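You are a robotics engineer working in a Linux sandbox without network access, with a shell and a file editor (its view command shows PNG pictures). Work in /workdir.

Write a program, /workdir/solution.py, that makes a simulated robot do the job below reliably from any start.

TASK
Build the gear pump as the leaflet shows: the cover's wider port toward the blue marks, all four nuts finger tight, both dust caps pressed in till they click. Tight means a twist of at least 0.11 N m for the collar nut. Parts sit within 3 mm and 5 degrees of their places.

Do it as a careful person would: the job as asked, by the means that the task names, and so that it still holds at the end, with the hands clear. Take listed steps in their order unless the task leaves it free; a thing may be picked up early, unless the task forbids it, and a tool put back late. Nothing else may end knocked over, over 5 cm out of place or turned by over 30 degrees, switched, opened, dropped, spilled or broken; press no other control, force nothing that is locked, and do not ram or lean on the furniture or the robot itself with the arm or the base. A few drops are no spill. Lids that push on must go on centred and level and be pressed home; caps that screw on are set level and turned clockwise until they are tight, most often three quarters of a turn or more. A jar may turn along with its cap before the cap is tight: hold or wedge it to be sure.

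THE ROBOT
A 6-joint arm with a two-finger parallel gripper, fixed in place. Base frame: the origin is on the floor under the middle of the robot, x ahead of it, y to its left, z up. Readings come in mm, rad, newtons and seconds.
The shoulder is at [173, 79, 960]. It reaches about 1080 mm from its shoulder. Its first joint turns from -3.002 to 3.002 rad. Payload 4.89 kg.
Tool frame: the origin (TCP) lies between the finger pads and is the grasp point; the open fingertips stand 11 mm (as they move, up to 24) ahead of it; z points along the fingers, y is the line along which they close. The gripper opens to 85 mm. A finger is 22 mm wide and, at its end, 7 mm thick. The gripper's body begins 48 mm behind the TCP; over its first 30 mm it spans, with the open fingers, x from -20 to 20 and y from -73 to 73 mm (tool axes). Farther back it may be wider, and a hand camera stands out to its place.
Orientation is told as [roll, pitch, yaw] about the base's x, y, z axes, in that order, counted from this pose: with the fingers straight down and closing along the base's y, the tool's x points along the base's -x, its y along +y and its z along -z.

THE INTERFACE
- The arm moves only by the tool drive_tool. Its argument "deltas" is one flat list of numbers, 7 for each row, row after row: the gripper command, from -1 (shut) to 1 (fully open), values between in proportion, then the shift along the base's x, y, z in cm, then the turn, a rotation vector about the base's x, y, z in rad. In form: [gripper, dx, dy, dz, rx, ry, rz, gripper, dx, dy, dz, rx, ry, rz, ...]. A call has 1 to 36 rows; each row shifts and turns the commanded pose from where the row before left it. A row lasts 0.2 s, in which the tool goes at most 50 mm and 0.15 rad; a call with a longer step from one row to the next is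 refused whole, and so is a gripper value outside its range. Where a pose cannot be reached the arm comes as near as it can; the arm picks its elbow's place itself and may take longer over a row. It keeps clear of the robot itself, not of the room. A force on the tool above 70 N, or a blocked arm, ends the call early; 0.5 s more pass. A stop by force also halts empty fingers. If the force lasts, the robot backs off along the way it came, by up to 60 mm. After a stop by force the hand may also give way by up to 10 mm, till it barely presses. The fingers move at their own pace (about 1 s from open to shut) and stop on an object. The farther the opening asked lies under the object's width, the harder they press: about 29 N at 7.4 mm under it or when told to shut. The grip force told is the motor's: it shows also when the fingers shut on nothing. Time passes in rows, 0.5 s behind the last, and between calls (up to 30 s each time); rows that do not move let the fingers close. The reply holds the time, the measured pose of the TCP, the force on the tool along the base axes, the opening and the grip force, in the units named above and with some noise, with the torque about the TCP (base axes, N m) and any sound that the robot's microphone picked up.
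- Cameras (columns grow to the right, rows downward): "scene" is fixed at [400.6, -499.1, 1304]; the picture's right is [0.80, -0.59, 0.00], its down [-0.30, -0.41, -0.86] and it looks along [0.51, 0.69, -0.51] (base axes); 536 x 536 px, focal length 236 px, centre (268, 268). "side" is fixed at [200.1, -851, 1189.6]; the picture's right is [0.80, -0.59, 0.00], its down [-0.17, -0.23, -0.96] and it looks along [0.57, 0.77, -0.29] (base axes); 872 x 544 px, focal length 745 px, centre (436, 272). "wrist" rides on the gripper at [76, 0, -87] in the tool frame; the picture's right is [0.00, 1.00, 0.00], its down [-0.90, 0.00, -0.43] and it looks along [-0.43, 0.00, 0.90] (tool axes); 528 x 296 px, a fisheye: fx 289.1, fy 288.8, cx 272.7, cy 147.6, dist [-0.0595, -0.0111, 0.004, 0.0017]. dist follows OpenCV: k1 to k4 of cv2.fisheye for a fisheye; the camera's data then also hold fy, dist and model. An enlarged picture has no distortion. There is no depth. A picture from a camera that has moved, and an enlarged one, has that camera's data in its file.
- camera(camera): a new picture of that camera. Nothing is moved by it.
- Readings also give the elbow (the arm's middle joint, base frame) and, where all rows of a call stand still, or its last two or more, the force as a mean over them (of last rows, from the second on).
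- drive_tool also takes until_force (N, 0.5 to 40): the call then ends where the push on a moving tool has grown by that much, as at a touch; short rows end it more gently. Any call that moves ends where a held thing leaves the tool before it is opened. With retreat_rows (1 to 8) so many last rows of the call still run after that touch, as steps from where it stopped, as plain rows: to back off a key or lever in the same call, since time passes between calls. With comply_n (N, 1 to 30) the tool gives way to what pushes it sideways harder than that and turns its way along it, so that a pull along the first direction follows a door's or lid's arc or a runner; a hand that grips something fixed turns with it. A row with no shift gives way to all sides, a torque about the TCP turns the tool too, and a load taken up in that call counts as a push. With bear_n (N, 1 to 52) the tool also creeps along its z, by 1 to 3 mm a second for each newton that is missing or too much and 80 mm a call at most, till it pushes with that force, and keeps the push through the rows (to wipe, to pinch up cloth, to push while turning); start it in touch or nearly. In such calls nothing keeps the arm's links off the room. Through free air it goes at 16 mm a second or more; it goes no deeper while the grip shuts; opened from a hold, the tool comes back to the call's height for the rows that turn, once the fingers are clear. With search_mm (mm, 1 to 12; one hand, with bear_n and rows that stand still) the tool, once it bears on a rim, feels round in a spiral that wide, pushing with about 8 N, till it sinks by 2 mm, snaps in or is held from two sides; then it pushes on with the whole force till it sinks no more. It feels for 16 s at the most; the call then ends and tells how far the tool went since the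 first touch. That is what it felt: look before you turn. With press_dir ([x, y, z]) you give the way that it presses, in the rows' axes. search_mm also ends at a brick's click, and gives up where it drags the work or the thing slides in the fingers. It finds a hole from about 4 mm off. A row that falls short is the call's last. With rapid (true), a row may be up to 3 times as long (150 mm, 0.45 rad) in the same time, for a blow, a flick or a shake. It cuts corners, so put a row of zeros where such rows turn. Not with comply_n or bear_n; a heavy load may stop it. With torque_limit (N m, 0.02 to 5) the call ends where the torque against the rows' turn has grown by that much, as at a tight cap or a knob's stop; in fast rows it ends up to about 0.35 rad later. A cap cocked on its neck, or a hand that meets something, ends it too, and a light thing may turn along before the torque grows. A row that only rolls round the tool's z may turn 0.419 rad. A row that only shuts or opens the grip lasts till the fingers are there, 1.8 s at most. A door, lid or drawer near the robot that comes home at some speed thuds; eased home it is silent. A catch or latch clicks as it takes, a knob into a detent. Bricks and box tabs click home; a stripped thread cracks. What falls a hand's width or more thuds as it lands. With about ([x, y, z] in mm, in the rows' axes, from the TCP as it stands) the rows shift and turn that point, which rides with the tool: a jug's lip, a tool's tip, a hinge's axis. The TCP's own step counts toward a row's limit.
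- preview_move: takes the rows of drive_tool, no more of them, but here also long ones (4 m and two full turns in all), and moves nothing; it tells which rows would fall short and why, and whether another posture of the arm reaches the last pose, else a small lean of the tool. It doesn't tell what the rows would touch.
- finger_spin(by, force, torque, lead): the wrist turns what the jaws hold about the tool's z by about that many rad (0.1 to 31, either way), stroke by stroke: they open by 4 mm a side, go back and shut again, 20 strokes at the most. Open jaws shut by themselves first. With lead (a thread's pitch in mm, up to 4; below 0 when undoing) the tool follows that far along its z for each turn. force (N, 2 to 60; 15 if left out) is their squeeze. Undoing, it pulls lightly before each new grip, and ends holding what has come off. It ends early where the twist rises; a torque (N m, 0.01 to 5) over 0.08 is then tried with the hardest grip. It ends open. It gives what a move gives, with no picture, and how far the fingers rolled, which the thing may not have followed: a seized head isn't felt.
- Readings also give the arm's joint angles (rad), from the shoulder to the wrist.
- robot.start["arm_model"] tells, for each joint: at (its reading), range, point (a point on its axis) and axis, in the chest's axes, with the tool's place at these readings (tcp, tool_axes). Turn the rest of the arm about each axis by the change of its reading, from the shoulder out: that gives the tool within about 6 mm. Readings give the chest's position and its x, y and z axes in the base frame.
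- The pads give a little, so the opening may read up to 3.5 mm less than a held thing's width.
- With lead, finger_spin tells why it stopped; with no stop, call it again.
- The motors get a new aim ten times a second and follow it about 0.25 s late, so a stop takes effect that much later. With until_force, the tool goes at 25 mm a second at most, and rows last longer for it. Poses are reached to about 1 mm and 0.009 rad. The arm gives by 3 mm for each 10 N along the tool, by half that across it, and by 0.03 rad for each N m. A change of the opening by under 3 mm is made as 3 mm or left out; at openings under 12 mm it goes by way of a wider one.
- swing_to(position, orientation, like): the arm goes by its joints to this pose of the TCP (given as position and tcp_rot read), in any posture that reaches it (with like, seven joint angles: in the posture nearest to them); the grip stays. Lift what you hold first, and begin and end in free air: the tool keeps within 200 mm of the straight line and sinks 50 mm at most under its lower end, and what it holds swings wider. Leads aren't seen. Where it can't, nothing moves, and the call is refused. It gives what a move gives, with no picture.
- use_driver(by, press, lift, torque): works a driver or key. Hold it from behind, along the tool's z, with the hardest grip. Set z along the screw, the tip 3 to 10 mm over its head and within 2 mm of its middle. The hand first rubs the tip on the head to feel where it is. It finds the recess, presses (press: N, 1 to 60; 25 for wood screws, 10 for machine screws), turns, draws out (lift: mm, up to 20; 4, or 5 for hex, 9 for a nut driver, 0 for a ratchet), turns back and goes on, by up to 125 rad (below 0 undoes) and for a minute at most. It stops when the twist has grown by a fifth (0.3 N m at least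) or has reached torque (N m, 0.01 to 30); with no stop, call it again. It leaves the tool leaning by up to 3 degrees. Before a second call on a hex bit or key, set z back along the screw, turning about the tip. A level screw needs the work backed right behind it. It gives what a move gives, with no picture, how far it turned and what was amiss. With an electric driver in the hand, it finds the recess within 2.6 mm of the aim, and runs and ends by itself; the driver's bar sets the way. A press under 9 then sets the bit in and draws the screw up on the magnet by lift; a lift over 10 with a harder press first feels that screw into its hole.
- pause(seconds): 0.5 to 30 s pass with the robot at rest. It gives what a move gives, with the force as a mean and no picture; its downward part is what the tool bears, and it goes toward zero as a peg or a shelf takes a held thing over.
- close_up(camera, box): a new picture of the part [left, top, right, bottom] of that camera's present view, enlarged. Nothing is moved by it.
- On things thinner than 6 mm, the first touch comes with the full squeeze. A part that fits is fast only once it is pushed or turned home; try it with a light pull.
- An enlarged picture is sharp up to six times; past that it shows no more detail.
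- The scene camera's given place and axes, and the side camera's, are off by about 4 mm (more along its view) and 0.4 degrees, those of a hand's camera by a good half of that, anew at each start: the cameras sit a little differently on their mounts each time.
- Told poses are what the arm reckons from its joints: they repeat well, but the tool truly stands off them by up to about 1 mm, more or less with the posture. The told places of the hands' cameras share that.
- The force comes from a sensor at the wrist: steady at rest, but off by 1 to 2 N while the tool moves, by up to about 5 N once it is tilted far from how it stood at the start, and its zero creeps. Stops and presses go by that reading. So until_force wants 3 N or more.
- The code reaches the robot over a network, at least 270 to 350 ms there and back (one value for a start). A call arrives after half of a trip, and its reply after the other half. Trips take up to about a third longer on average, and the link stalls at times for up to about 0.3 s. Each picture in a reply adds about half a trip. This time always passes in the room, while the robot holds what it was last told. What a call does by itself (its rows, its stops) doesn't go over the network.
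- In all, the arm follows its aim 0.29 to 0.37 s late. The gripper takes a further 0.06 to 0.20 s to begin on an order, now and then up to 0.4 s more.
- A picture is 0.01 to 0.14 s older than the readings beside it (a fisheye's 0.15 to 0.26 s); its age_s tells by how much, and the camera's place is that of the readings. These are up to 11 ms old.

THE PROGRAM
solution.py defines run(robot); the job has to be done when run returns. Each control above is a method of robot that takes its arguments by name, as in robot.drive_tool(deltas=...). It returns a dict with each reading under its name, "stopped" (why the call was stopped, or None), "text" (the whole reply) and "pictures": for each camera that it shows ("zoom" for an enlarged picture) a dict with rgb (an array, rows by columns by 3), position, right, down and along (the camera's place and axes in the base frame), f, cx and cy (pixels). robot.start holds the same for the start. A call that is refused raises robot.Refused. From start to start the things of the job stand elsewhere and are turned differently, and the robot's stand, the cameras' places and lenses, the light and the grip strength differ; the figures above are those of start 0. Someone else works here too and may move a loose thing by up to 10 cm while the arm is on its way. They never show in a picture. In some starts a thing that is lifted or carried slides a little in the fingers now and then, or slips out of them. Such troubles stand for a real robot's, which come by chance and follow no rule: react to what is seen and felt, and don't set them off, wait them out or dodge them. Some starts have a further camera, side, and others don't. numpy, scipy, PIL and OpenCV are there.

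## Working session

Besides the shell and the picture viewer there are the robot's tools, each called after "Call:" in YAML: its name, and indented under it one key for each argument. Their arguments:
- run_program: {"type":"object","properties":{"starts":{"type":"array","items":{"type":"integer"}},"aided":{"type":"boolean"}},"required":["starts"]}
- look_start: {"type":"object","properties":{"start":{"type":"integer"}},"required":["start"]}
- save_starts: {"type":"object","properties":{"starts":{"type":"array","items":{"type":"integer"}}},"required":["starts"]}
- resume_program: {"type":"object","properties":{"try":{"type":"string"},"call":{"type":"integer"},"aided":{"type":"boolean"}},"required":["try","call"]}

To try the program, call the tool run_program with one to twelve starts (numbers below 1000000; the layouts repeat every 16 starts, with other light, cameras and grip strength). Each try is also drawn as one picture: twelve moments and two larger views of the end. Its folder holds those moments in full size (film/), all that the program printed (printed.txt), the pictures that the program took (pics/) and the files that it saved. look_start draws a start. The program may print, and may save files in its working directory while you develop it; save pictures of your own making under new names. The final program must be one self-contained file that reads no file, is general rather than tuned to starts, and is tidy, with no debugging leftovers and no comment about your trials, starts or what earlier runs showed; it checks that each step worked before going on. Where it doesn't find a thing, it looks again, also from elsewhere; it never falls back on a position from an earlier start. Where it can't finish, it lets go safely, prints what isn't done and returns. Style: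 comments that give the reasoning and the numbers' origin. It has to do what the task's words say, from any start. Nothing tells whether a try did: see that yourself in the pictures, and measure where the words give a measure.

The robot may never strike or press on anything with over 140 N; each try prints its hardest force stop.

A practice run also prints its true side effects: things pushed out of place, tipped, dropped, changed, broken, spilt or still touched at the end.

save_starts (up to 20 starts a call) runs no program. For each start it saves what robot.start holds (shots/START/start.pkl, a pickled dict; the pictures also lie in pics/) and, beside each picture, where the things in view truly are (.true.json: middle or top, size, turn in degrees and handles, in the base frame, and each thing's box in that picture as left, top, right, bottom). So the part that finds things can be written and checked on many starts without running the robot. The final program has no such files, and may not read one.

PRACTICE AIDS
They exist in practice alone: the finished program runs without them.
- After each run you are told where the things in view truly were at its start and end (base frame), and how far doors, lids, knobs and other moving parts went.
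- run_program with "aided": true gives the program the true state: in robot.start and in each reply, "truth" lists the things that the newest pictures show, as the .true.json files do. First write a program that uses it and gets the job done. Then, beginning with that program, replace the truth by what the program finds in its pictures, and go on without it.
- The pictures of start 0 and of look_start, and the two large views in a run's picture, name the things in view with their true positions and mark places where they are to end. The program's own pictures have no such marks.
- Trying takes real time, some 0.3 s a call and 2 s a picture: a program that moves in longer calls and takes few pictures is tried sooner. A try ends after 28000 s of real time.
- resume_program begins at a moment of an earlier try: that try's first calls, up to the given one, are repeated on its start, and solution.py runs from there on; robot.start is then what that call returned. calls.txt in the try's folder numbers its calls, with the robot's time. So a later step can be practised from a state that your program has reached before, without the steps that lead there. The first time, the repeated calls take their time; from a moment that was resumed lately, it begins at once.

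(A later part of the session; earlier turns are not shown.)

View /tmp/m1.png

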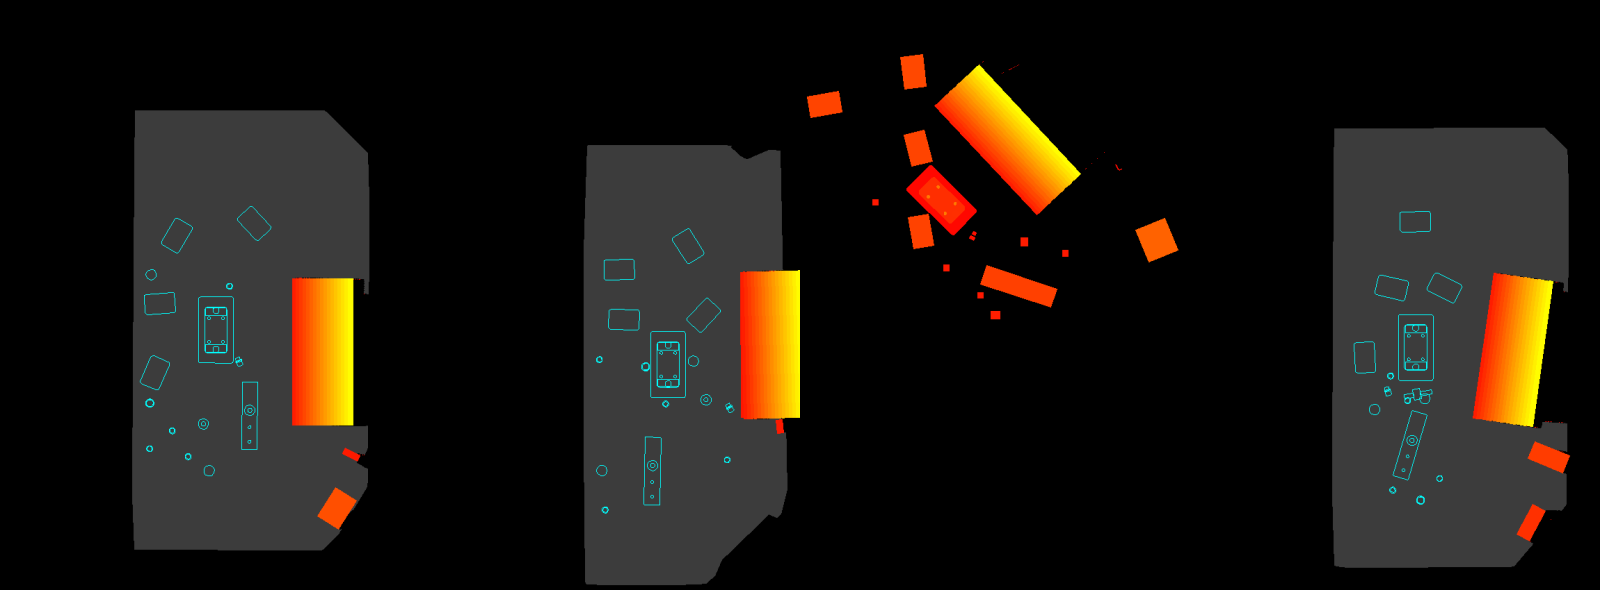

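```bash
cd /workdir && ls -la src dev runs | head -100 && cat dev/build.sh && cat src/a_head.py src/b_shapes.py
```

```text
dev:
total 132
drwxr-xr-x 2 agent agent 4096 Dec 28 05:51 .
drwxr-xr-x 9 agent agent 4096 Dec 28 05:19 ..
-rw-r--r-- 1 agent agent 2158 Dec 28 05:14 ba0.py
-rw-r--r-- 1 agent agent 1988 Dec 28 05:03 base0.py
-rw-r--r-- 1 agent agent 3041 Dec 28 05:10 base1.py
-rwxr-xr-x 1 agent agent  212 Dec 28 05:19 build.sh
-rw-r--r-- 1 agent agent 1640 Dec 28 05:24 dims.py
-rw-r--r-- 1 agent agent 1683 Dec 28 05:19 e1.py
-rw-r--r-- 1 agent agent 1153 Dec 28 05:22 e2.py
-rw-r--r-- 1 agent agent  711 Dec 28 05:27 e3.py
-rw-r--r-- 1 agent agent  952 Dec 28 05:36 e4.py
-rw-r--r-- 1 agent agent 1156 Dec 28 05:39 e5.py
-rw-r--r-- 1 agent agent  375 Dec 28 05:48 e6.py
-rw-r--r-- 1 agent agent 2471 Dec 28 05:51 lib.py
-rw-r--r-- 1 agent agent  751 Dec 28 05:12 mont.py
-rw-r--r-- 1 agent agent 1574 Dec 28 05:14 ortho.py
-rw-r--r-- 1 agent agent  677 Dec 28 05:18 t1.py
-rw-r--r-- 1 agent agent  506 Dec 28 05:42 t10.py
-rw-r--r-- 1 agent agent 1491 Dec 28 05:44 t11.py
-rw-r--r-- 1 agent agent  802 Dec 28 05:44 t12.py
-rw-r--r-- 1 agent agent  676 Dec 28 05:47 t13.py
-rw-r--r-- 1 agent agent 2187 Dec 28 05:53 t14.py
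-rw-r--r-- 1 agent agent 3238 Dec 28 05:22 t2.py
-rw-r--r-- 1 agent agent 1054 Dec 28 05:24 t3.py
-rw-r--r-- 1 agent agent 2886 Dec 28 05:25 t4.py
-rw-r--r-- 1 agent agent  320 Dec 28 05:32 t5.py
-rw-r--r-- 1 agent agent  230 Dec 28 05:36 t6.py
-rw-r--r-- 1 agent agent  216 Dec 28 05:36 t7.py
-rw-r--r-- 1 agent agent  441 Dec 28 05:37 t8.py
-rw-r--r-- 1 agent agent 1088 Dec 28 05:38 t9.py
-rw-r--r-- 1 agent agent  240 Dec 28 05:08 truth.py
-rw-r--r-- 1 agent agent 1511 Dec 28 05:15 v1.py
-rw-r--r-- 1 agent agent 1259 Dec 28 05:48 x_dbg.py

runs:
total 108
drwxr-xr-x 27 agent agent 4096 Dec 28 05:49 .
drwxr-xr-x  9 agent agent 4096 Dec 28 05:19 ..
drwxr-xr-x  4 agent agent 4096 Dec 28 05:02 002_start0
drwxr-xr-x  4 agent agent 4096 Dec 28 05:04 003_start0
drwxr-xr-x  4 agent agent 4096 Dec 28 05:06 004_start0
drwxr-xr-x  4 agent agent 4096 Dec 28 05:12 006_start1
drwxr-xr-x  4 agent agent 4096 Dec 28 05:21 007_start17
drwxr-xr-x  4 agent agent 4096 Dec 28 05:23 008_start17
drwxr-xr-x  4 agent agent 4096 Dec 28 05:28 009_start0
drwxr-xr-x  4 agent agent 4096 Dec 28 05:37 010_start0
drwxr-xr-x  4 agent agent 4096 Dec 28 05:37 010_start1
drwxr-xr-x  4 agent agent 4096 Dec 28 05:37 010_start2
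drwxr-xr-x  4 agent agent 4096 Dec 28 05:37 010_start3
drwxr-xr-x  4 agent agent 4096 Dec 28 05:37 010_start4
drwxr-xr-x  4 agent agent 4096 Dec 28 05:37 010_start5
drwxr-xr-x  4 agent agent 4096 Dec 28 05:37 010_start6
drwxr-xr-x  4 agent agent 4096 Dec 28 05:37 010_start7
drwxr-xr-x  4 agent agent 4096 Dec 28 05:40 011_start18
drwxr-xr-x  4 agent agent 4096 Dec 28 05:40 011_start19
drwxr-xr-x  4 agent agent 4096 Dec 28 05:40 011_start21
drwxr-xr-x  4 agent agent 4096 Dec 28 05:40 011_start24
drwxr-xr-x  4 agent agent 4096 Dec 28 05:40 011_start25
drwxr-xr-x  4 agent agent 4096 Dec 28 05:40 011_start28
drwxr-xr-x  4 agent agent 4096 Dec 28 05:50 012_start1
drwxr-xr-x  4 agent agent 4096 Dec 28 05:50 012_start2
drwxr-xr-x  4 agent agent 4096 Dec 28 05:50 012_start3
drwxr-xr-x  4 agent agent 4096 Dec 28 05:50 012_start5

src:
total 72
drwxr-xr-x 2 agent agent  4096 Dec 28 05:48 .
drwxr-xr-x 9 agent agent  4096 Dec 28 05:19 ..
-rw-r--r-- 1 agent agent  1571 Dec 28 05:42 a_head.py
-rw-r--r-- 1 agent agent 12859 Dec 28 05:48 b_shapes.py
-rw-r--r-- 1 agent agent 11837 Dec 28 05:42 c_vision.py
-rw-r--r-- 1 agent agent  7991 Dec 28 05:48 d_arm.py
-rw-r--r-- 1 agent agent 11707 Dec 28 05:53 e_scene.py
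-rw-r--r-- 1 agent agent  9383 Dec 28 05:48 f_cell.py
#!/bin/bash
# build.sh [extra files]: solution.py from src plus development extras
cd /workdir; cat src/[a-y]_*.py "$@" > solution.py; python3 -m py_compile solution.py && echo built $(wc -l < solution.py) lines
"""Build the gear pump: find each part with the hand camera, set it in the leaflet's order, check it.

Lengths are in mm, angles in rad, forces in N.  A pose is a 4 x 4 matrix in the base frame unless
its name says otherwise.  Every part's own z is its upward axis when built in, with 0 at its foot.
"""
import functools
import itertools

import cv2
import numpy as np
from scipy.spatial.transform import Rotation

X, Y, Z = np.eye(3)


# ------------------------------------------------------------------------------------- geometry

def turn(vector):
    return Rotation.from_rotvec(vector).as_matrix()


def turn_vector(matrix):
    return Rotation.from_matrix(matrix[:3, :3]).as_rotvec()


def pose(point=(0, 0, 0), axes=np.eye(3)):
    result = np.eye(4)
    result[:3, :3], result[:3, 3] = axes, point
    return result


def inverse(frame):
    return pose(-frame[:3, :3].T @ frame[:3, 3], frame[:3, :3].T)


def carry(frame, points):
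    """Points given in `frame`, told in the frame that `frame` stands in."""
    return np.asarray(points, float) @ frame[:3, :3].T + frame[:3, 3]


def shifted(frame, vector):
    return pose(frame[:3, 3] + vector, frame[:3, :3])


def heading(vector):
    return np.arctan2(vector[1], vector[0])


def level(angle):
    return np.array([np.cos(angle), np.sin(angle), 0.0])


def wrap(angle, period=2 * np.pi):
    return (angle + period / 2) % period - period / 2


def length(vector):
    return np.linalg.norm(vector, axis=-1)


def angle_between(a, b):
    return np.arccos(np.clip(a @ b / (length(a) * length(b)), -1, 1))


# --------------------------------------------------------------------------------------- shapes

def circle(radius, x=0.0, y=0.0):
    a = np.linspace(0, 2 * np.pi, max(24, int(6 * radius)), endpoint=False)
    return np.c_[x + radius * np.cos(a), y + radius * np.sin(a)]


def oblong(half_x, half_y, corner, x=0.0, y=0.0):
    points = []
    for k, (sx, sy) in enumerate(((1, 1), (-1, 1), (-1, -1), (1, -1))):
        for a in (k + np.linspace(0, 1, 6)) * np.pi / 2:
            points.append((x + sx * (half_x - corner) + corner * np.cos(a),
                           y + sy * (half_y - corner) + corner * np.sin(a)))
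    return np.array(points)


def hexagon(flats):
    """Two flats face along y."""
    return np.array([level(a)[:2] for a in np.arange(6) * np.pi / 3]) * flats / np.sqrt(3)


def toothed():
    """Ten teeth, one of them along x; a flank is given as (radius, half width)."""
    flank = [(9.3, 1.55), (11.75, 1.75), (13.5, 1.4), (15.0, 0.6)]
    tooth = np.array([(r, -w, 0) for r, w in flank] + [(r, w, 0) for r, w in flank[::-1]])
    return np.vstack([tooth @ turn(Z * k * np.pi / 5).T for k in range(10)])[:, :2]


def cavity(radius, apart):
    """Two overlapping bores."""
    half = np.pi - np.arccos(apart / radius)
    arc = np.array([level(a)[:2] * radius + (apart, 0) for a in np.linspace(-half, half, 60)[:-1]])
    return np.vstack([arc, -arc])


def lattice(low, high, spacing):
    """Points that fill a box, its faces included."""
    ticks = [np.linspace(a, b, int(np.ceil((b - a) / spacing)) + 1) for a, b in zip(low, high)]
    return np.stack(np.meshgrid(*ticks), -1).reshape(-1, len(ticks))


def through_box(points, rays, low, high):
    """How far along each ray it enters and leaves the box."""
    hits = (np.array([low, high])[:, None] - points) / np.where(np.abs(rays) < 1e-9, 1e-9, rays)
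    return np.maximum(hits.min(0).max(1), 0.6), hits.max(0).min(1)


class Prism:
    """An outline drawn out from `low` to `high`, with through holes and bevelled ends."""

    def __init__(self, outline, low, high, holes=(), bevel=(0, 0), marks=()):
        self.outline, self.low, self.high = outline, low, high
        self.holes, self.bevel, self.marks = holes, bevel, marks


class Shape:
    """A union of prisms that can tell which of its edges a camera sees."""
    CELL = 0.25

    def __init__(self, *prisms, spacing=1.0):
        self.prisms, self.spacing = prisms, spacing
        self.cuts = np.unique([z for p in prisms for z in (p.low, p.high)]).astype(float)
        self.half = np.abs(np.vstack([p.outline for p in prisms])).max(axis=0)
        self.height = self.cuts[-1]
        self.middle = Z * (self.cuts[0] + self.cuts[-1]) / 2
        self.radius = length(np.r_[self.half, self.height - self.middle[2]])
        self.rims = np.vstack([rim for p in prisms for rim in self._rims(p)])
        self.slabs = np.array([self._slab(z) for z in (self.cuts[1:] + self.cuts[:-1]) / 2])
        self.corners = [np.vstack([np.c_[p.outline, np.full(len(p.outline), z)] for z in (p.low, p.high)])
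                        for p in prisms]
        cells = lattice(np.r_[-self.half, self.cuts[0]] + 0.5, np.r_[self.half, self.height] - 0.5, 1.3 * spacing)
        self.filling = cells[self.contains(cells)]

    def _samples(self, loop):
        """Evenly spread points of a closed line, and its direction at each."""
        sides = np.roll(loop, -1, axis=0) - loop
        ends = np.cumsum(length(sides))
        count = max(12, int(ends[-1] / self.spacing))
        at = (np.arange(count) + 0.5) * ends[-1] / count
        k = np.searchsorted(ends, at)
        along = sides[k] / length(sides[k])[:, None]
        return loop[k] + sides[k] - along * (ends[k] - at)[:, None], along

    def _rims(self, prism):
        """Rows of: point, direction, and the normals of the two faces that meet there."""
        loops = [(prism.outline, 1)] + [(h, -1) for h in prism.holes] + [(m, 0) for m in prism.marks]
        for loop, side in loops:
            xy, along = self._samples(loop)
            flat = np.zeros((len(xy), 1))
            wall = side * np.c_[along[:, 1], -along[:, 0], flat]
            for z, up, bevel in ((prism.low, -1, prism.bevel[0]), (prism.high, 1, prism.bevel[1])):
                point, face = np.c_[xy, flat + z], np.c_[flat, flat, flat + up]
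                if side == 1 and bevel:
                    slope = (wall + face) / np.sqrt(2)
                    yield np.c_[point - wall * bevel, along, flat, face, slope]
                    yield np.c_[point - face * bevel, along, flat, wall, slope]
                elif side or up == 1:
                    yield np.c_[point, along, flat, face, wall if side == 1 else face]

    def _slab(self, z):
        """The section at height z as a raster, a cell thinner so that no face hides itself."""
        raster = np.zeros((2 * self.half[::-1] / self.CELL).astype(int) + 9, np.uint8)
        for prism in (p for p in self.prisms if p.low < z < p.high):
            for loop, value in [(prism.outline, 1)] + [(h, 0) for h in prism.holes]:
                cells = (loop + self.half) / self.CELL + 4
                cv2.fillPoly(raster, [np.round(cells * 16).astype(np.int32)], value, shift=4)
        return cv2.erode(raster, np.ones((5, 5), np.uint8)).astype(bool)

    def contains(self, points):
        slab = np.searchsorted(self.cuts, points[..., 2]) - 1
        near = (slab >= 0) & (slab < len(self.slabs)) & (np.abs(points[..., :2]) < self.half).all(-1)
        cell = ((points[near][:, :2] + self.half) / self.CELL + 4.5).astype(int)
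        near[near] = self.slabs[slab[near], cell[:, 1], cell[:, 0]]
        return near

    def hides(self, points, eye):
        """Which of the points (own frame) lie behind this shape for a camera at `eye`."""
        ray = (eye - points) / length(eye - points)[:, None]
        enter, leave = through_box(points, ray, np.r_[-self.half, self.cuts[0]], np.r_[self.half, self.height])
        hidden = leave > enter
        if hidden.any():
            span = (leave - enter)[hidden, None]
            steps = enter[hidden, None] + span * np.linspace(0, 1, int(min(span.max(), 70)) + 3)
            marched = points[hidden, None] + ray[hidden, None] * steps[..., None]
            hidden[hidden] = self.contains(marched).any(axis=1)
        return hidden

    def edges(self, eye):
        """Points and directions of the rims and outlines that are seen from `eye` (own frame)."""
        ray = (eye - self.rims[:, :3]) / length(eye - self.rims[:, :3])[:, None]
        facing = np.maximum((ray * self.rims[:, 6:9]).sum(1), (ray * self.rims[:, 9:]).sum(1)) > 0.06
        found = [self.rims[facing, :6]]
        for prism in self.prisms:
            sides = np.roll(prism.outline, -1, axis=0) - prism.outline
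            to_eye = eye[:2] - prism.outline
            front = sides[:, 1] * to_eye[:, 0] > sides[:, 0] * to_eye[:, 1]
            for corner in prism.outline[front != np.roll(front, 1)]:
                steep = length(eye[:2] - corner) / length(eye - np.r_[corner, prism.high])
                step = self.spacing / max(steep, 0.05)
                zs = np.arange(prism.low + prism.bevel[0] + step / 2, prism.high - prism.bevel[1], step)
                found.append(np.array([np.r_[corner, z, Z] for z in zs]).reshape(-1, 6))
        found = np.vstack(found)
        found = found[~self.hides(found[:, :3], eye)]
        return found[:, :3], found[:, 3:]


# ---------------------------------------------------------------------------------------- parts

# Colours, as the logarithms of red / green and blue / green less those of the bench's paint.
UNSEEN, GREEN, GREY, WARM, RED, BLUE = range(6)
HUES = [(GREY, 0.22, 0.15), (WARM, 0.45, -0.2), (WARM, 0.4, -0.7), (RED, 1.1, 0.0), (BLUE, -0.3, 0.6)]


class Kind:
    """A sort of thing, and how it is gripped when it stands the right way up.

    The fingers close along its own y on `width`, their tips at its own height `tips`.  It looks the
    same after a turn by `period` (0 if round).  On its side it rests on the rim `lying`: that rim's
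    height and radius, and the angle by which the top end droops.
    """

    def __init__(self, name, shape, colour, period, width=0.0, tips=0.0, lying=None, reversible=False):
        self.name, self.shape, self.colour, self.period = name, shape, colour, period
        self.width, self.tips, self.reversible = width, tips, reversible
        self.rests = {"standing": np.eye(4)}
        if lying:
            at, radius, droop = lying
            axes = turn(Y * droop) @ np.c_[Y, Z, X]
            self.rests["lying"] = pose(axes @ (0, radius, -at), axes)
        if width and not reversible:
            self.rests["inverted"] = pose(Z * shape.height, turn(X * np.pi))


# All sizes were measured on enlarged pictures of the parts, rectified onto their faces.  The pump's
# frame has its origin on top of the base plate, between the bores, and x toward the blue marks.
STUDS = [(34, 20), (-34, -20), (34, -20), (-34, 20)]  # crosswise, the order for the nuts
STUD_TOP = 76.1
DOWEL, BORE = 36.0, 12.75
DECK = 46.0  # top of the base plate over the bench
WIDE_PORT, NARROW_PORT = 13.3, -13.9
RACK_TOP = 38.7
TOOTH = np.pi / 5
PLATE = oblong(43.8, 28.9, 7)
STUD_HOLES = [circle(4.4, x, y) for x, y in STUDS]
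PLATE_HOLES = STUD_HOLES + [circle(4.25, x) for x in (DOWEL, -DOWEL)]


def shaft_gear(below):
    return Shape(Prism(circle(6), 0, below, bevel=(1.5, 0)), Prism(toothed(), below, below + 19.6),
                 Prism(circle(6), below + 19.6, below + 46.5, bevel=(0, 1.5)))


def plate(height, **details):
    return Shape(Prism(PLATE, 0, height, **details), spacing=1.5)


def dust_cap(plug, flange, head):
    return Shape(Prism(circle(plug), 0, 8.5, bevel=(1.3, 0)), Prism(circle(flange), 8.5, 10.5),
                 Prism(circle(head), 10.5, 22.9), spacing=0.8)


FIXTURE = Kind("base", Shape(
    Prism(oblong(95.1, 50.2, 7), -DECK, -38.2, marks=[oblong(8, 25, 2, 82), oblong(18, 7, 2, 52, 41.4)]),
    *[Prism(oblong(10.6, 29.7, 1, x), -38.2, -19.2) for x in (52.8, -52.8)],
    Prism(oblong(65.9, 32.7, 10), -19.2, 0,
          holes=[circle(r, side * x) for r, x in ((4.1, DOWEL), (6.2, BORE)) for side in (1, -1)]),
    *[Prism(circle(8.8, x), 0, 1.5) for x in (56, -56)],
    *[Prism(circle(3.7, x, y), 0, STUD_TOP, bevel=(0, 1.3)) for x, y in STUDS], spacing=1.5), GREY, 2 * np.pi)
FIXTURE.rests["standing"] = pose(Z * DECK)
RACK = Kind("rack", Shape(Prism(oblong(97.3, 22.5, 2), 0, RACK_TOP, holes=[
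    circle(r, x) for r, x in ((6.6, -71.3), (6.6, -15.7), (4.9, 32.3), (4.9, 74.3))]), spacing=2), WARM, 2 * np.pi)
PIN = Kind("dowel pin", Shape(Prism(circle(4), 0, 61, bevel=(1.5, 1.5)), spacing=0.7), GREY, 0,
           width=8, tips=46, lying=(30.5, 4, 0), reversible=True)
DRIVE = Kind("drive gear", shaft_gear(32.7), GREY, TOOTH, width=12, tips=59, lying=(42.5, 14.4, 0))
IDLER = Kind("idler gear", shaft_gear(12.7), GREY, TOOTH, width=12, tips=39, lying=(22.5, 14.4, 0))
THICK = Kind("thick housing", plate(19.9, holes=PLATE_HOLES + [cavity(15.43, BORE)]), GREY, np.pi,
             width=57.8, tips=4, reversible=True)
THIN = Kind("thin housing", plate(10, holes=PLATE_HOLES + [cavity(15.43, BORE)]), GREY, np.pi,
            width=57.8, tips=1.5, reversible=True)
CENTRE = Kind("centre plate", plate(10, holes=PLATE_HOLES + [circle(6.27, x) for x in (BORE, -BORE)]), WARM, np.pi,
              width=57.8, tips=1.5, reversible=True)
COVER = Kind("cover", plate(23.7, holes=STUD_HOLES, marks=[
    circle(r, x) for r, x in ((9.5, WIDE_PORT), (12.7, WIDE_PORT), (6.7, NARROW_PORT), (10.15, NARROW_PORT))]),
    GREY, 2 * np.pi, width=57.8, tips=6)
NARROW = Kind("narrow gear", Shape(Prism(toothed(), 0, 9.5, holes=[circle(6.4)])), GREY, TOOTH,
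              width=28.9, tips=1.8, reversible=True)
NUT = Kind("collar nut", Shape(Prism(circle(8.55), 0, 1.75), Prism(hexagon(13), 1.75, 16.4, holes=[circle(4)]),
                               spacing=0.7), WARM, np.pi / 3, width=13, tips=4.5, lying=(1.75, 8.55, 0.14))
BLUE_CAP = Kind("blue cap", dust_cap(9.2, 11.5, 9.7), BLUE, 0, width=19.4, tips=12, lying=(10.5, 11.5, 0.14))
RED_CAP = Kind("red cap", dust_cap(6.5, 8.95, 7.4), RED, 0, width=14.8, tips=12, lying=(10.5, 8.95, 0.12))
# What the rack holds: the kind, the hole's place along the rack, and the height of the part's foot.
RACK_HOLES = [(DRIVE, -71.3, RACK_TOP - 32.7), (IDLER, -15.7, RACK_TOP - 12.7), (PIN, 32.3, 5.0), (PIN, 74.3, 5.0)]


class Thing:
    def __init__(self, kind, frame, rest="standing", support=0.0):
        self.kind, self.frame, self.rest, self.support = kind, frame, rest, support
        self.shape = kind.shape

    @property
    def middle(self):
        return carry(self.frame, self.shape.middle)

    @property
    def blocks(self):
        return [carry(self.frame, corners) for corners in self.shape.corners]
```

```bash
cd /workdir && cat src/c_vision.py src/d_arm.py
```

```text
# ------------------------------------------------------------------------- pictures and fitting

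def disc(radius):
    return cv2.getStructuringElement(cv2.MORPH_ELLIPSE, (2 * int(radius) + 1,) * 2)


class View:
    """A picture whose camera sits at `mount` on `tool`; `hand` lists the hand's boxes on that tool."""

    def __init__(self, picture, tool, mount=np.eye(4), hand=()):
        self.picture, self.tool, self.frame, self.hand = picture, tool, tool @ mount, hand
        self.rgb = np.asarray(picture["rgb"])
        self.size = np.array(self.rgb.shape[1::-1])
        self.focal = np.array([picture["f"], picture.get("fy", picture["f"])])
        self.centre = np.array([picture["cx"], picture["cy"]]) - 0.5
        self.lens = picture.get("dist")
        # The root evens out the contrast of edges on dark and on bright parts.
        soft = cv2.GaussianBlur(np.sqrt(self.rgb.astype(np.float32) / 255), (0, 0), 0.9)
        self.slope = [cv2.Sobel(soft, cv2.CV_32F, *order, scale=1 / 8) for order in ((1, 0), (0, 1))]
        # Most of a picture is plain, so its median slope is the camera's grain.
        self.grain = max(float(np.median(length(np.dstack(self.slope)))), 0.0012)

    @property
    def eye(self):
        return self.frame[:3, 3]

    def _bend(self, angle):
        return angle * (1 + sum(k * angle ** (2 * i + 2) for i, k in enumerate(self.lens)))

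    def project(self, points):
        local = (points - self.eye) @ self.frame[:3, :3]
        if self.lens is None:
            scale = 1 / np.maximum(local[..., 2], 1e-3)
        else:
            out = np.maximum(length(local[..., :2]), 1e-9)
            scale = self._bend(np.arctan2(out, local[..., 2])) / out
        return self.centre + self.focal * local[..., :2] * scale[..., None]

    def onto(self, pixels, z):
        """Where the rays through these pixels meet the level z."""
        flat = (np.asarray(pixels, float) - self.centre) / self.focal
        if self.lens is not None:
            angle = out = np.maximum(length(flat), 1e-9)
            for _ in range(8):
                angle = angle + out - self._bend(angle)
            flat = flat * (np.tan(angle) / out)[..., None]
        ray = np.concatenate([flat, np.ones_like(flat[..., :1])], -1) @ self.frame[:3, :3].T
        return self.eye + ray * ((z - self.eye[2]) / ray[..., 2:])

    def inside(self, pixels, border=2):
        return ((pixels >= border) & (pixels < self.size - 1 - border)).all(-1)

    def scale(self, point):
        """Pixels to the mm at that point."""
        step = self.project(np.array([point, point + self.frame[:3, 0]]))
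        return length(step[1] - step[0])

    def sample(self, image, pixels):
        pixels = np.asarray(pixels, np.float32)
        return cv2.remap(image, pixels[..., 0], pixels[..., 1], cv2.INTER_LINEAR)

    def unhidden(self, points, solids=()):
        seen = np.ones(len(points), bool)
        local = carry(inverse(self.tool), points)
        rays = carry(inverse(self.tool), self.eye) - local
        for low, high in self.hand:
            enter, leave = through_box(local, rays / length(rays)[:, None], low - 0.3, high + 0.3)
            seen &= leave < enter
        for thing in solids:
            back = inverse(thing.frame)
            seen &= ~thing.shape.hides(carry(back, points), carry(back, self.eye))
        return seen

    def silhouette(self, clouds, border):
        """Which pixels the clouds' convex hulls cover, with `border` pixels to spare."""
        mask = np.zeros(self.rgb.shape[:2], np.uint8)
        for cloud in clouds:
            cloud = cloud[(cloud - self.eye) @ self.frame[:3, 2] > 10]
            if len(cloud):
                cv2.fillConvexPoly(mask, cv2.convexHull(np.round(self.project(cloud)).astype(np.int32)), 1)
        return cv2.dilate(mask, disc(border)) > 0

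    def colours(self):
        """Each pixel's colour class.  Hues count from the bench's, which takes out the camera's cast."""
        soft = np.log(cv2.GaussianBlur(self.rgb.astype(np.float32), (0, 0), 1.0) + 6)  # +6 calms dark pixels
        hue = soft[..., ::2] - soft[..., 1:2]
        paint = hue[(hue[..., 0] < -0.14) & (hue[..., 1] < 0.03) & (hue[..., 1] > hue[..., 0])]
        hue -= np.median(paint, axis=0) if len(paint) > 0.03 * soft[..., 0].size else (-0.27, -0.11)
        nearest = np.argmin([length(hue - np.float32(known[1:])) for known in HUES], axis=0)
        colours = np.array([known[0] for known in HUES], np.uint8)[nearest]
        colours[length(hue) < 0.13] = GREEN  # shade and gloss move the paint's hue by up to 0.1
        colours[self.silhouette([carry(self.tool, lattice(*box, 15)) for box in self.hand], 8)] = UNSEEN
        return colours

    def outline(self, shape, frame, solids=()):
        """The shape's edge points that are seen (own frame), their pixels and normals there."""
        points, along = shape.edges(carry(inverse(frame), self.eye))
        pixels = self.project(carry(frame, points))
        keep = self.inside(pixels) & self.unhidden(carry(frame, points), solids)
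        along = self.project(carry(frame, points[keep] + 0.1 * along[keep])) - pixels[keep]
        normals = np.c_[along[:, 1], -along[:, 0]] / np.maximum(length(along), 1e-9)[:, None]
        return points[keep], pixels[keep], normals

    def edgeness(self, dx, dy, nx, ny):
        """Slope across an edge of that normal, less the slope along it, in units of the grain."""
        return np.maximum(length(dx * nx + dy * ny) - length(dx * ny - dy * nx), 0) / self.grain

    def match(self, shape, frame, reach, solids=()):
        """For each seen edge point, the picture's edge within `reach` mm across it."""
        points, pixels, normals = self.outline(shape, frame, solids)
        if len(points) < 8:
            return np.zeros((0, 3)), np.zeros((0, 2)), np.zeros((0, 2)), np.zeros(0)
        span = max(reach * self.scale(carry(frame, shape.middle)), 1.5)
        steps = np.arange(-np.ceil(2 * span) - 1, np.ceil(2 * span) + 2) / 2
        across = pixels[:, None] + normals[:, None] * steps[:, None]
        dx, dy = (self.sample(image, across) for image in self.slope)
        strength = self.edgeness(dx, dy, normals[:, :1, None], normals[:, 1:, None])
        before, here, after = strength[:, :-2], strength[:, 1:-1], strength[:, 2:]
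        worth = (here > before) * (here >= after) * here / (here + 6)
        k = (worth * np.exp(-(steps[1:-1] / span) ** 2)).argmax(axis=1)
        before, here, after, worth = (a[np.arange(len(k)), k] for a in (before, here, after, worth))
        offset = steps[k + 1] + 0.25 * (after - before) / np.maximum(2 * here - before - after, 1e-6)
        return points, pixels + normals * np.where(worth > 0, offset, 0)[:, None], normals, worth

    def misses(self, frame, matches):
        """How far (mm) the matched edges lie from where the pose puts them."""
        points, targets, normals, _ = matches
        if not len(points):
            return np.zeros(0)
        points = carry(frame, points)
        return ((self.project(points) - targets) * normals).sum(1) / self.scale(points.mean(axis=0))

    def support(self, shape, frame, solids=()):
        """The share of the seen edge points that lie on a plain edge of the picture."""
        matches = self.match(shape, frame, 0.6, solids)
        if not len(matches[0]):
            return 0.0
        allowed = max(0.45, 0.9 / self.scale(carry(frame, shape.middle)))
        return float(np.mean((np.abs(self.misses(frame, matches)) < allowed) & (matches[3] > 0.3)))

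    def search(self, shape, frames, reach, solids=(), best=3):
        """Slide each pose over the bench by up to `reach`; the best as (score, pose)."""
        middle = carry(frames[0], shape.middle)
        shrink = min(1.0, 1.5 / self.scale(middle))  # cells of 0.7 mm are fine enough to start a fit
        span = int(np.ceil(reach * self.scale(middle) * shrink))
        around = int(1.3 * shape.radius * self.scale(middle) + span / shrink) + 4
        low = np.clip(self.project(middle).astype(int) - around, 0, self.size - 8)
        high = np.clip(self.project(middle).astype(int) + around, low + 8, self.size)
        dx, dy = (image[low[1]:high[1], low[0]:high[0]] for image in self.slope)
        maps = []
        for a in np.arange(8) * np.pi / 8:
            edge = self.edgeness(dx, dy, *level(a)[:2].astype(np.float32)).astype(np.float32)
            edge = cv2.dilate(edge / (edge + 6), np.ones((int(1 / shrink) | 1,) * 2, np.uint8))
            edge = cv2.resize(edge, None, fx=shrink, fy=shrink, interpolation=cv2.INTER_AREA)
            edge = cv2.GaussianBlur(edge, (0, 0), 0.7)
            # Less its surroundings, so that clutter scores no better than a plain bench.
            maps.append(np.pad(edge - 0.7 * cv2.GaussianBlur(edge, (0, 0), 4), span + 1))
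        windows = np.lib.stride_tricks.sliding_window_view(np.array(maps), (2 * span + 1,) * 2, (1, 2))
        found = []
        for frame in frames:
            _, pixels, normals = self.outline(shape, frame, solids)
            cells = np.round((pixels - low + 0.5) * shrink + 0.5).astype(int)
            keep = ((cells >= 0) & (cells < windows.shape[2:0:-1])).all(1)
            if keep.sum() < 8:
                continue
            bins = np.round(heading(normals[keep].T) * 8 / np.pi).astype(int) % 8
            scores = windows[bins, cells[keep, 1], cells[keep, 0]].sum(axis=0) / (keep.sum() + 10)
            slide = (np.array(np.unravel_index(scores.argmax(), scores.shape))[::-1] - span) / shrink
            middle = carry(frame, shape.middle)
            moved = self.onto(self.project(middle) + slide, middle[2])
            found.append((float(scores.max()), shifted(frame, moved - middle)))
        return sorted(found, key=lambda item: -item[0])[:best]


def settle(misses, worth, state, spread, tolerance):
    """Robust least squares for a state whose entries are expected within `spread` of zero."""
    free = np.flatnonzero(spread)
    state = state.copy()
    base = misses(state)
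    slopes = np.array([(misses(state + 0.01 * spread * (np.arange(len(state)) == k)) - base) / 0.01
                       for k in free]).T
    step = np.zeros(len(free))
    for _ in range(5):
        # Neighbouring edge points share their errors, so each counts as good to 1 mm only.
        weight = worth / (1 + ((base + slopes @ step) / tolerance) ** 2) ** 2
        step = -np.linalg.solve(slopes.T * weight @ slopes + np.eye(len(free)),
                                slopes.T * weight @ base + state[free] / spread[free])
    state[free] += step * spread[free]
    return state


def nudged(frame, state, pivot, axes=np.eye(3)):
    """The pose shifted by state[:3] and turned about `pivot` by state[3:], both along `axes`."""
    rotation = turn(axes @ state[3:6])
    return pose(pivot + rotation @ (frame[:3, 3] - pivot) + axes @ state[:3], rotation @ frame[:3, :3])


def fit(shape, frame, views, spread, solids=(), axes=np.eye(3), reaches=(1.8, 1.2, 0.8, 0.6)):
    """Draw a pose onto the pictures' edges.  Returns the pose and its support."""
    pivot, state, spread = carry(frame, shape.middle), np.zeros(6), np.array(spread, float)
    for reach in reaches:
        matches = [view.match(shape, nudged(frame, state, pivot, axes), reach, solids) for view in views]
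        worth = np.concatenate([m[3] for m in matches])
        if not len(worth):
            return frame, 0.0

        def misses(trial):
            placed = nudged(frame, trial, pivot, axes)
            return np.concatenate([view.misses(placed, m) for view, m in zip(views, matches)])

        state = settle(misses, worth, state, spread, 0.8 * reach)
    frame = nudged(frame, state, pivot, axes)
    return frame, float(np.mean([view.support(shape, frame, solids) for view in views]))


# ------------------------------------------------------------------------------------------ arm

FINGERS_DOWN = np.diag([-1.0, 1.0, -1.0])
FULL_OPENING = 85.0


def hand_axes(yaw, tilt=0.0):
    """Fingers down, the camera looking toward `yaw`; a tilt swings the fingertips that way."""
    return turn(Z * yaw) @ turn(-Y * tilt) @ FINGERS_DOWN


def fingertip(opening):
    """How far the fingertips stand ahead of the TCP: they ride on links of 57 mm."""
    return np.sqrt(57.15 ** 2 - (opening / 2 - 5) ** 2) - 32.5


def hand_boxes(opening):
    """The hand as boxes in the tool frame, measured on pictures of it from two sides.

    The last three, the two cameras' housings and the gripper's base, are out of the camera's view.
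    """
    y, z = opening / 2, fingertip(opening)
    finger = [((-11, y, z - 38), (11, y + 6.8, z)),  # pad
              ((-7.5, y + 6.8, z - 38), (7.5, y + 14.5, z - 6)),  # its back
              ((-14, y, z - 60), (14, y + 18, z - 38)),  # knuckles
              ((-14, y + 18, z - 60), (14, y + 34, z - 44)),
              ((-19.5, 0, z - 78), (19.5, min(y + 44, 73), z - 60)),  # links
              ((-19.5, 0, -105), (19.5, 73, z - 78))]
    other = [((a[0], -b[1], a[2]), (b[0], -a[1], b[2])) for a, b in finger]
    return np.array(finger + other + [((-20, -25, -105), (20, 25, -48)), ((-57, -20, -122), (-30, 20, -84)),
                                      ((38, -16, -125), (101, 16, -84)), ((-38, -38, -150), (38, 38, -104))])


class Kinematics:
    """The arm's joints as the robot describes them, for many postures at once."""

    def __init__(self, start):
        model = start["arm_model"]
        chest = pose(start["chest position"], np.array(start["chest axes"]).T)
        self.at, self.limits = np.array(model["at"]), np.array(model["range"])
        self.points = carry(chest, model["point"])
        self.axes = np.array(model["axis"]) @ chest[:3, :3].T
        self.tool = chest @ pose(model["tcp"], np.array(model["tool_axes"]).T)
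        self.foot = np.r_[self.points[0, :2], BENCH]

    def forward(self, joints):
        """Tool poses, and each joint's point and axis."""
        moved = np.tile(np.eye(4), (len(joints), 1, 1))
        points, axes = [], []
        for point, axis, angle in zip(self.points, self.axes, (joints - self.at).T):
            points.append(moved[:, :3, :3] @ point + moved[:, :3, 3])
            axes.append(moved[:, :3, :3] @ axis)
            step = np.tile(np.eye(4), (len(joints), 1, 1))
            step[:, :3, :3] = turn(angle[:, None] * axis)
            step[:, :3, 3] = point - step[:, :3, :3] @ point
            moved = moved @ step
        return moved @ self.tool, np.stack(points, 1), np.stack(axes, 1)

    def solve(self, tools):
        """Joint angles in the starting posture's family, and which of the poses they reach."""
        tools = np.asarray(tools)
        joints = np.tile(self.at, (len(tools), 1))
        joints[:, 0] += wrap(heading((tools[:, :3, 3] - self.points[0]).T)
                             - heading(self.tool[:3, 3] - self.points[0]))
        for _ in range(40):
            now, points, axes = self.forward(joints)
            twist = Rotation.from_matrix(tools[:, :3, :3] @ now[:, :3, :3].transpose(0, 2, 1)).as_rotvec()
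            error = np.c_[tools[:, :3, 3] - now[:, :3, 3], 200 * twist]
            if np.abs(error).max() < 0.2:
                break
            slopes = np.concatenate([np.cross(axes, now[:, None, :3, 3] - points), 200 * axes], -1)
            step = np.linalg.solve(slopes @ slopes.transpose(0, 2, 1) + 25 * np.eye(7),
                                   slopes @ error[..., None])[..., 0]
            joints += step / np.maximum(1, np.abs(step).max(1, keepdims=True) / 0.4)
            joints[:, 6] = wrap(joints[:, 6])
            joints[:, 3] = np.maximum(joints[:, 3], 0.16)  # a stretched elbow has no reach to spare
        inside = (joints >= self.limits[:, 0] - 1e-6) & (joints <= self.limits[:, 1] + 1e-6)
        return joints, (length(error) < 1.5) & inside.all(1) & (np.abs(joints[:, 6]) < 2.9)

    def bulk(self, tools, opening):
        """Points on the hand, the wrist and the forearm's end at each pose, and which poses are reached."""
        tools = np.asarray(tools)
        joints, reached = self.solve(tools)
        _, points, _ = self.forward(joints)
        hand = np.vstack([lattice(low, high, 4 if high[2] > -20 else 11) for low, high in hand_boxes(opening)])
        # The last link runs 100 mm along the tool's z to the wrist's corner.  No link is over 110 mm thick.
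        spine = [points[:, 6], points[:, 6] - 100 * tools[:, :3, 2], points[:, 5], points[:, 4], points[:, 3]]
        ball = lattice((-1, -1, -1), (1, 1, 0), 0.7)
        ball = 55 * ball / length(ball)[:, None]
        links = [(a + share * (b - a))[:, None] + ball for a, b in zip(spine, spine[1:])
                 for share in np.arange(0, 1, 0.25)]
        return np.concatenate([hand @ tools[:, :3, :3].transpose(0, 2, 1) + tools[:, None, :3, 3], *links], 1), reached


class Arm:
    """Moves by poses rather than rows, and takes pictures with the hand camera."""

    def __init__(self, robot):
        self.robot, self.kinematics = robot, Kinematics(robot.start)
        self.read(robot.start)
        self.aim, self.asked, self.foot = self.tool, FULL_OPENING, self.kinematics.foot
        self.lens = robot.start["pictures"]["wrist"]
        self.mount = inverse(self.tool) @ self.told(self.lens)

    @staticmethod
    def told(picture):
        axes = Rotation.from_matrix(np.c_[picture["right"], picture["down"], picture["along"]])
        return pose(picture["position"], axes.as_matrix())

    def read(self, reply):
        self.reply = reply
        self.tool = pose(reply["position"],
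                         Rotation.from_euler("xyz", reply["tcp_rot"]).as_matrix() @ FINGERS_DOWN)
        self.force, self.opening = np.array(reply["ft_force"]), reply["gripper_width"]
        self.joints = np.array(reply["joint angles"])
        return reply

    def go(self, *goals, opening=None, stride=40.0, swing=0.12, rest=0, **options):
        """Straight through the goals, `stride` mm a row.  False if the move was cut short."""
        self.asked = self.asked if opening is None else float(np.clip(opening, 0, FULL_OPENING))
        grip = 2 * self.asked / FULL_OPENING - 1
        rows = []
        for goal in goals:
            shift, twist = goal[:3, 3] - self.aim[:3, 3], turn_vector(goal @ inverse(self.aim))
            count = int(np.ceil(max(length(shift) / stride, length(twist) / swing, 1)))
            # The robot rounds each row to 0.1 mm; rounding the running sum keeps that from adding up.
            path = np.round(np.linspace(0 * shift, shift, count + 1), 1)
            twist = np.round(twist / count, 4)
            rows += [[grip, *(step / 10), *twist] for step in np.diff(path, axis=0)]
            self.aim = pose(self.aim[:3, 3] + path[-1], turn(twist * count) @ self.aim[:3, :3])
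        rows += [[grip, 0, 0, 0, 0, 0, 0]] * rest
        for k in range(0, len(rows), 36):
            reply = self.read(self.robot.drive_tool(deltas=np.ravel(rows[k:k + 36]).tolist(), **options))
            if reply["stopped"] or "out of reach" in reply["text"]:
                self.aim = self.tool
                return False
        return True

    def zoom(self, box):
        picture = self.robot.close_up(camera="wrist", box=[float(x) for x in box])["pictures"]["zoom"]
        return View(picture, self.tool, self.mount, hand_boxes(self.opening)[:-3])

    def picture(self, point, radius):
        """The hand camera's view, enlarged to `radius` mm around a point."""
        wide = View(self.lens, self.tool, self.mount)
        # Below 88 px across, six times enlarged, there is no more detail.
        half = np.clip(radius * wide.scale(point), 44, 130)
        middle = np.clip(wide.project(point), half, wide.size - half)
        return self.zoom(np.r_[middle - half, middle + half])
```

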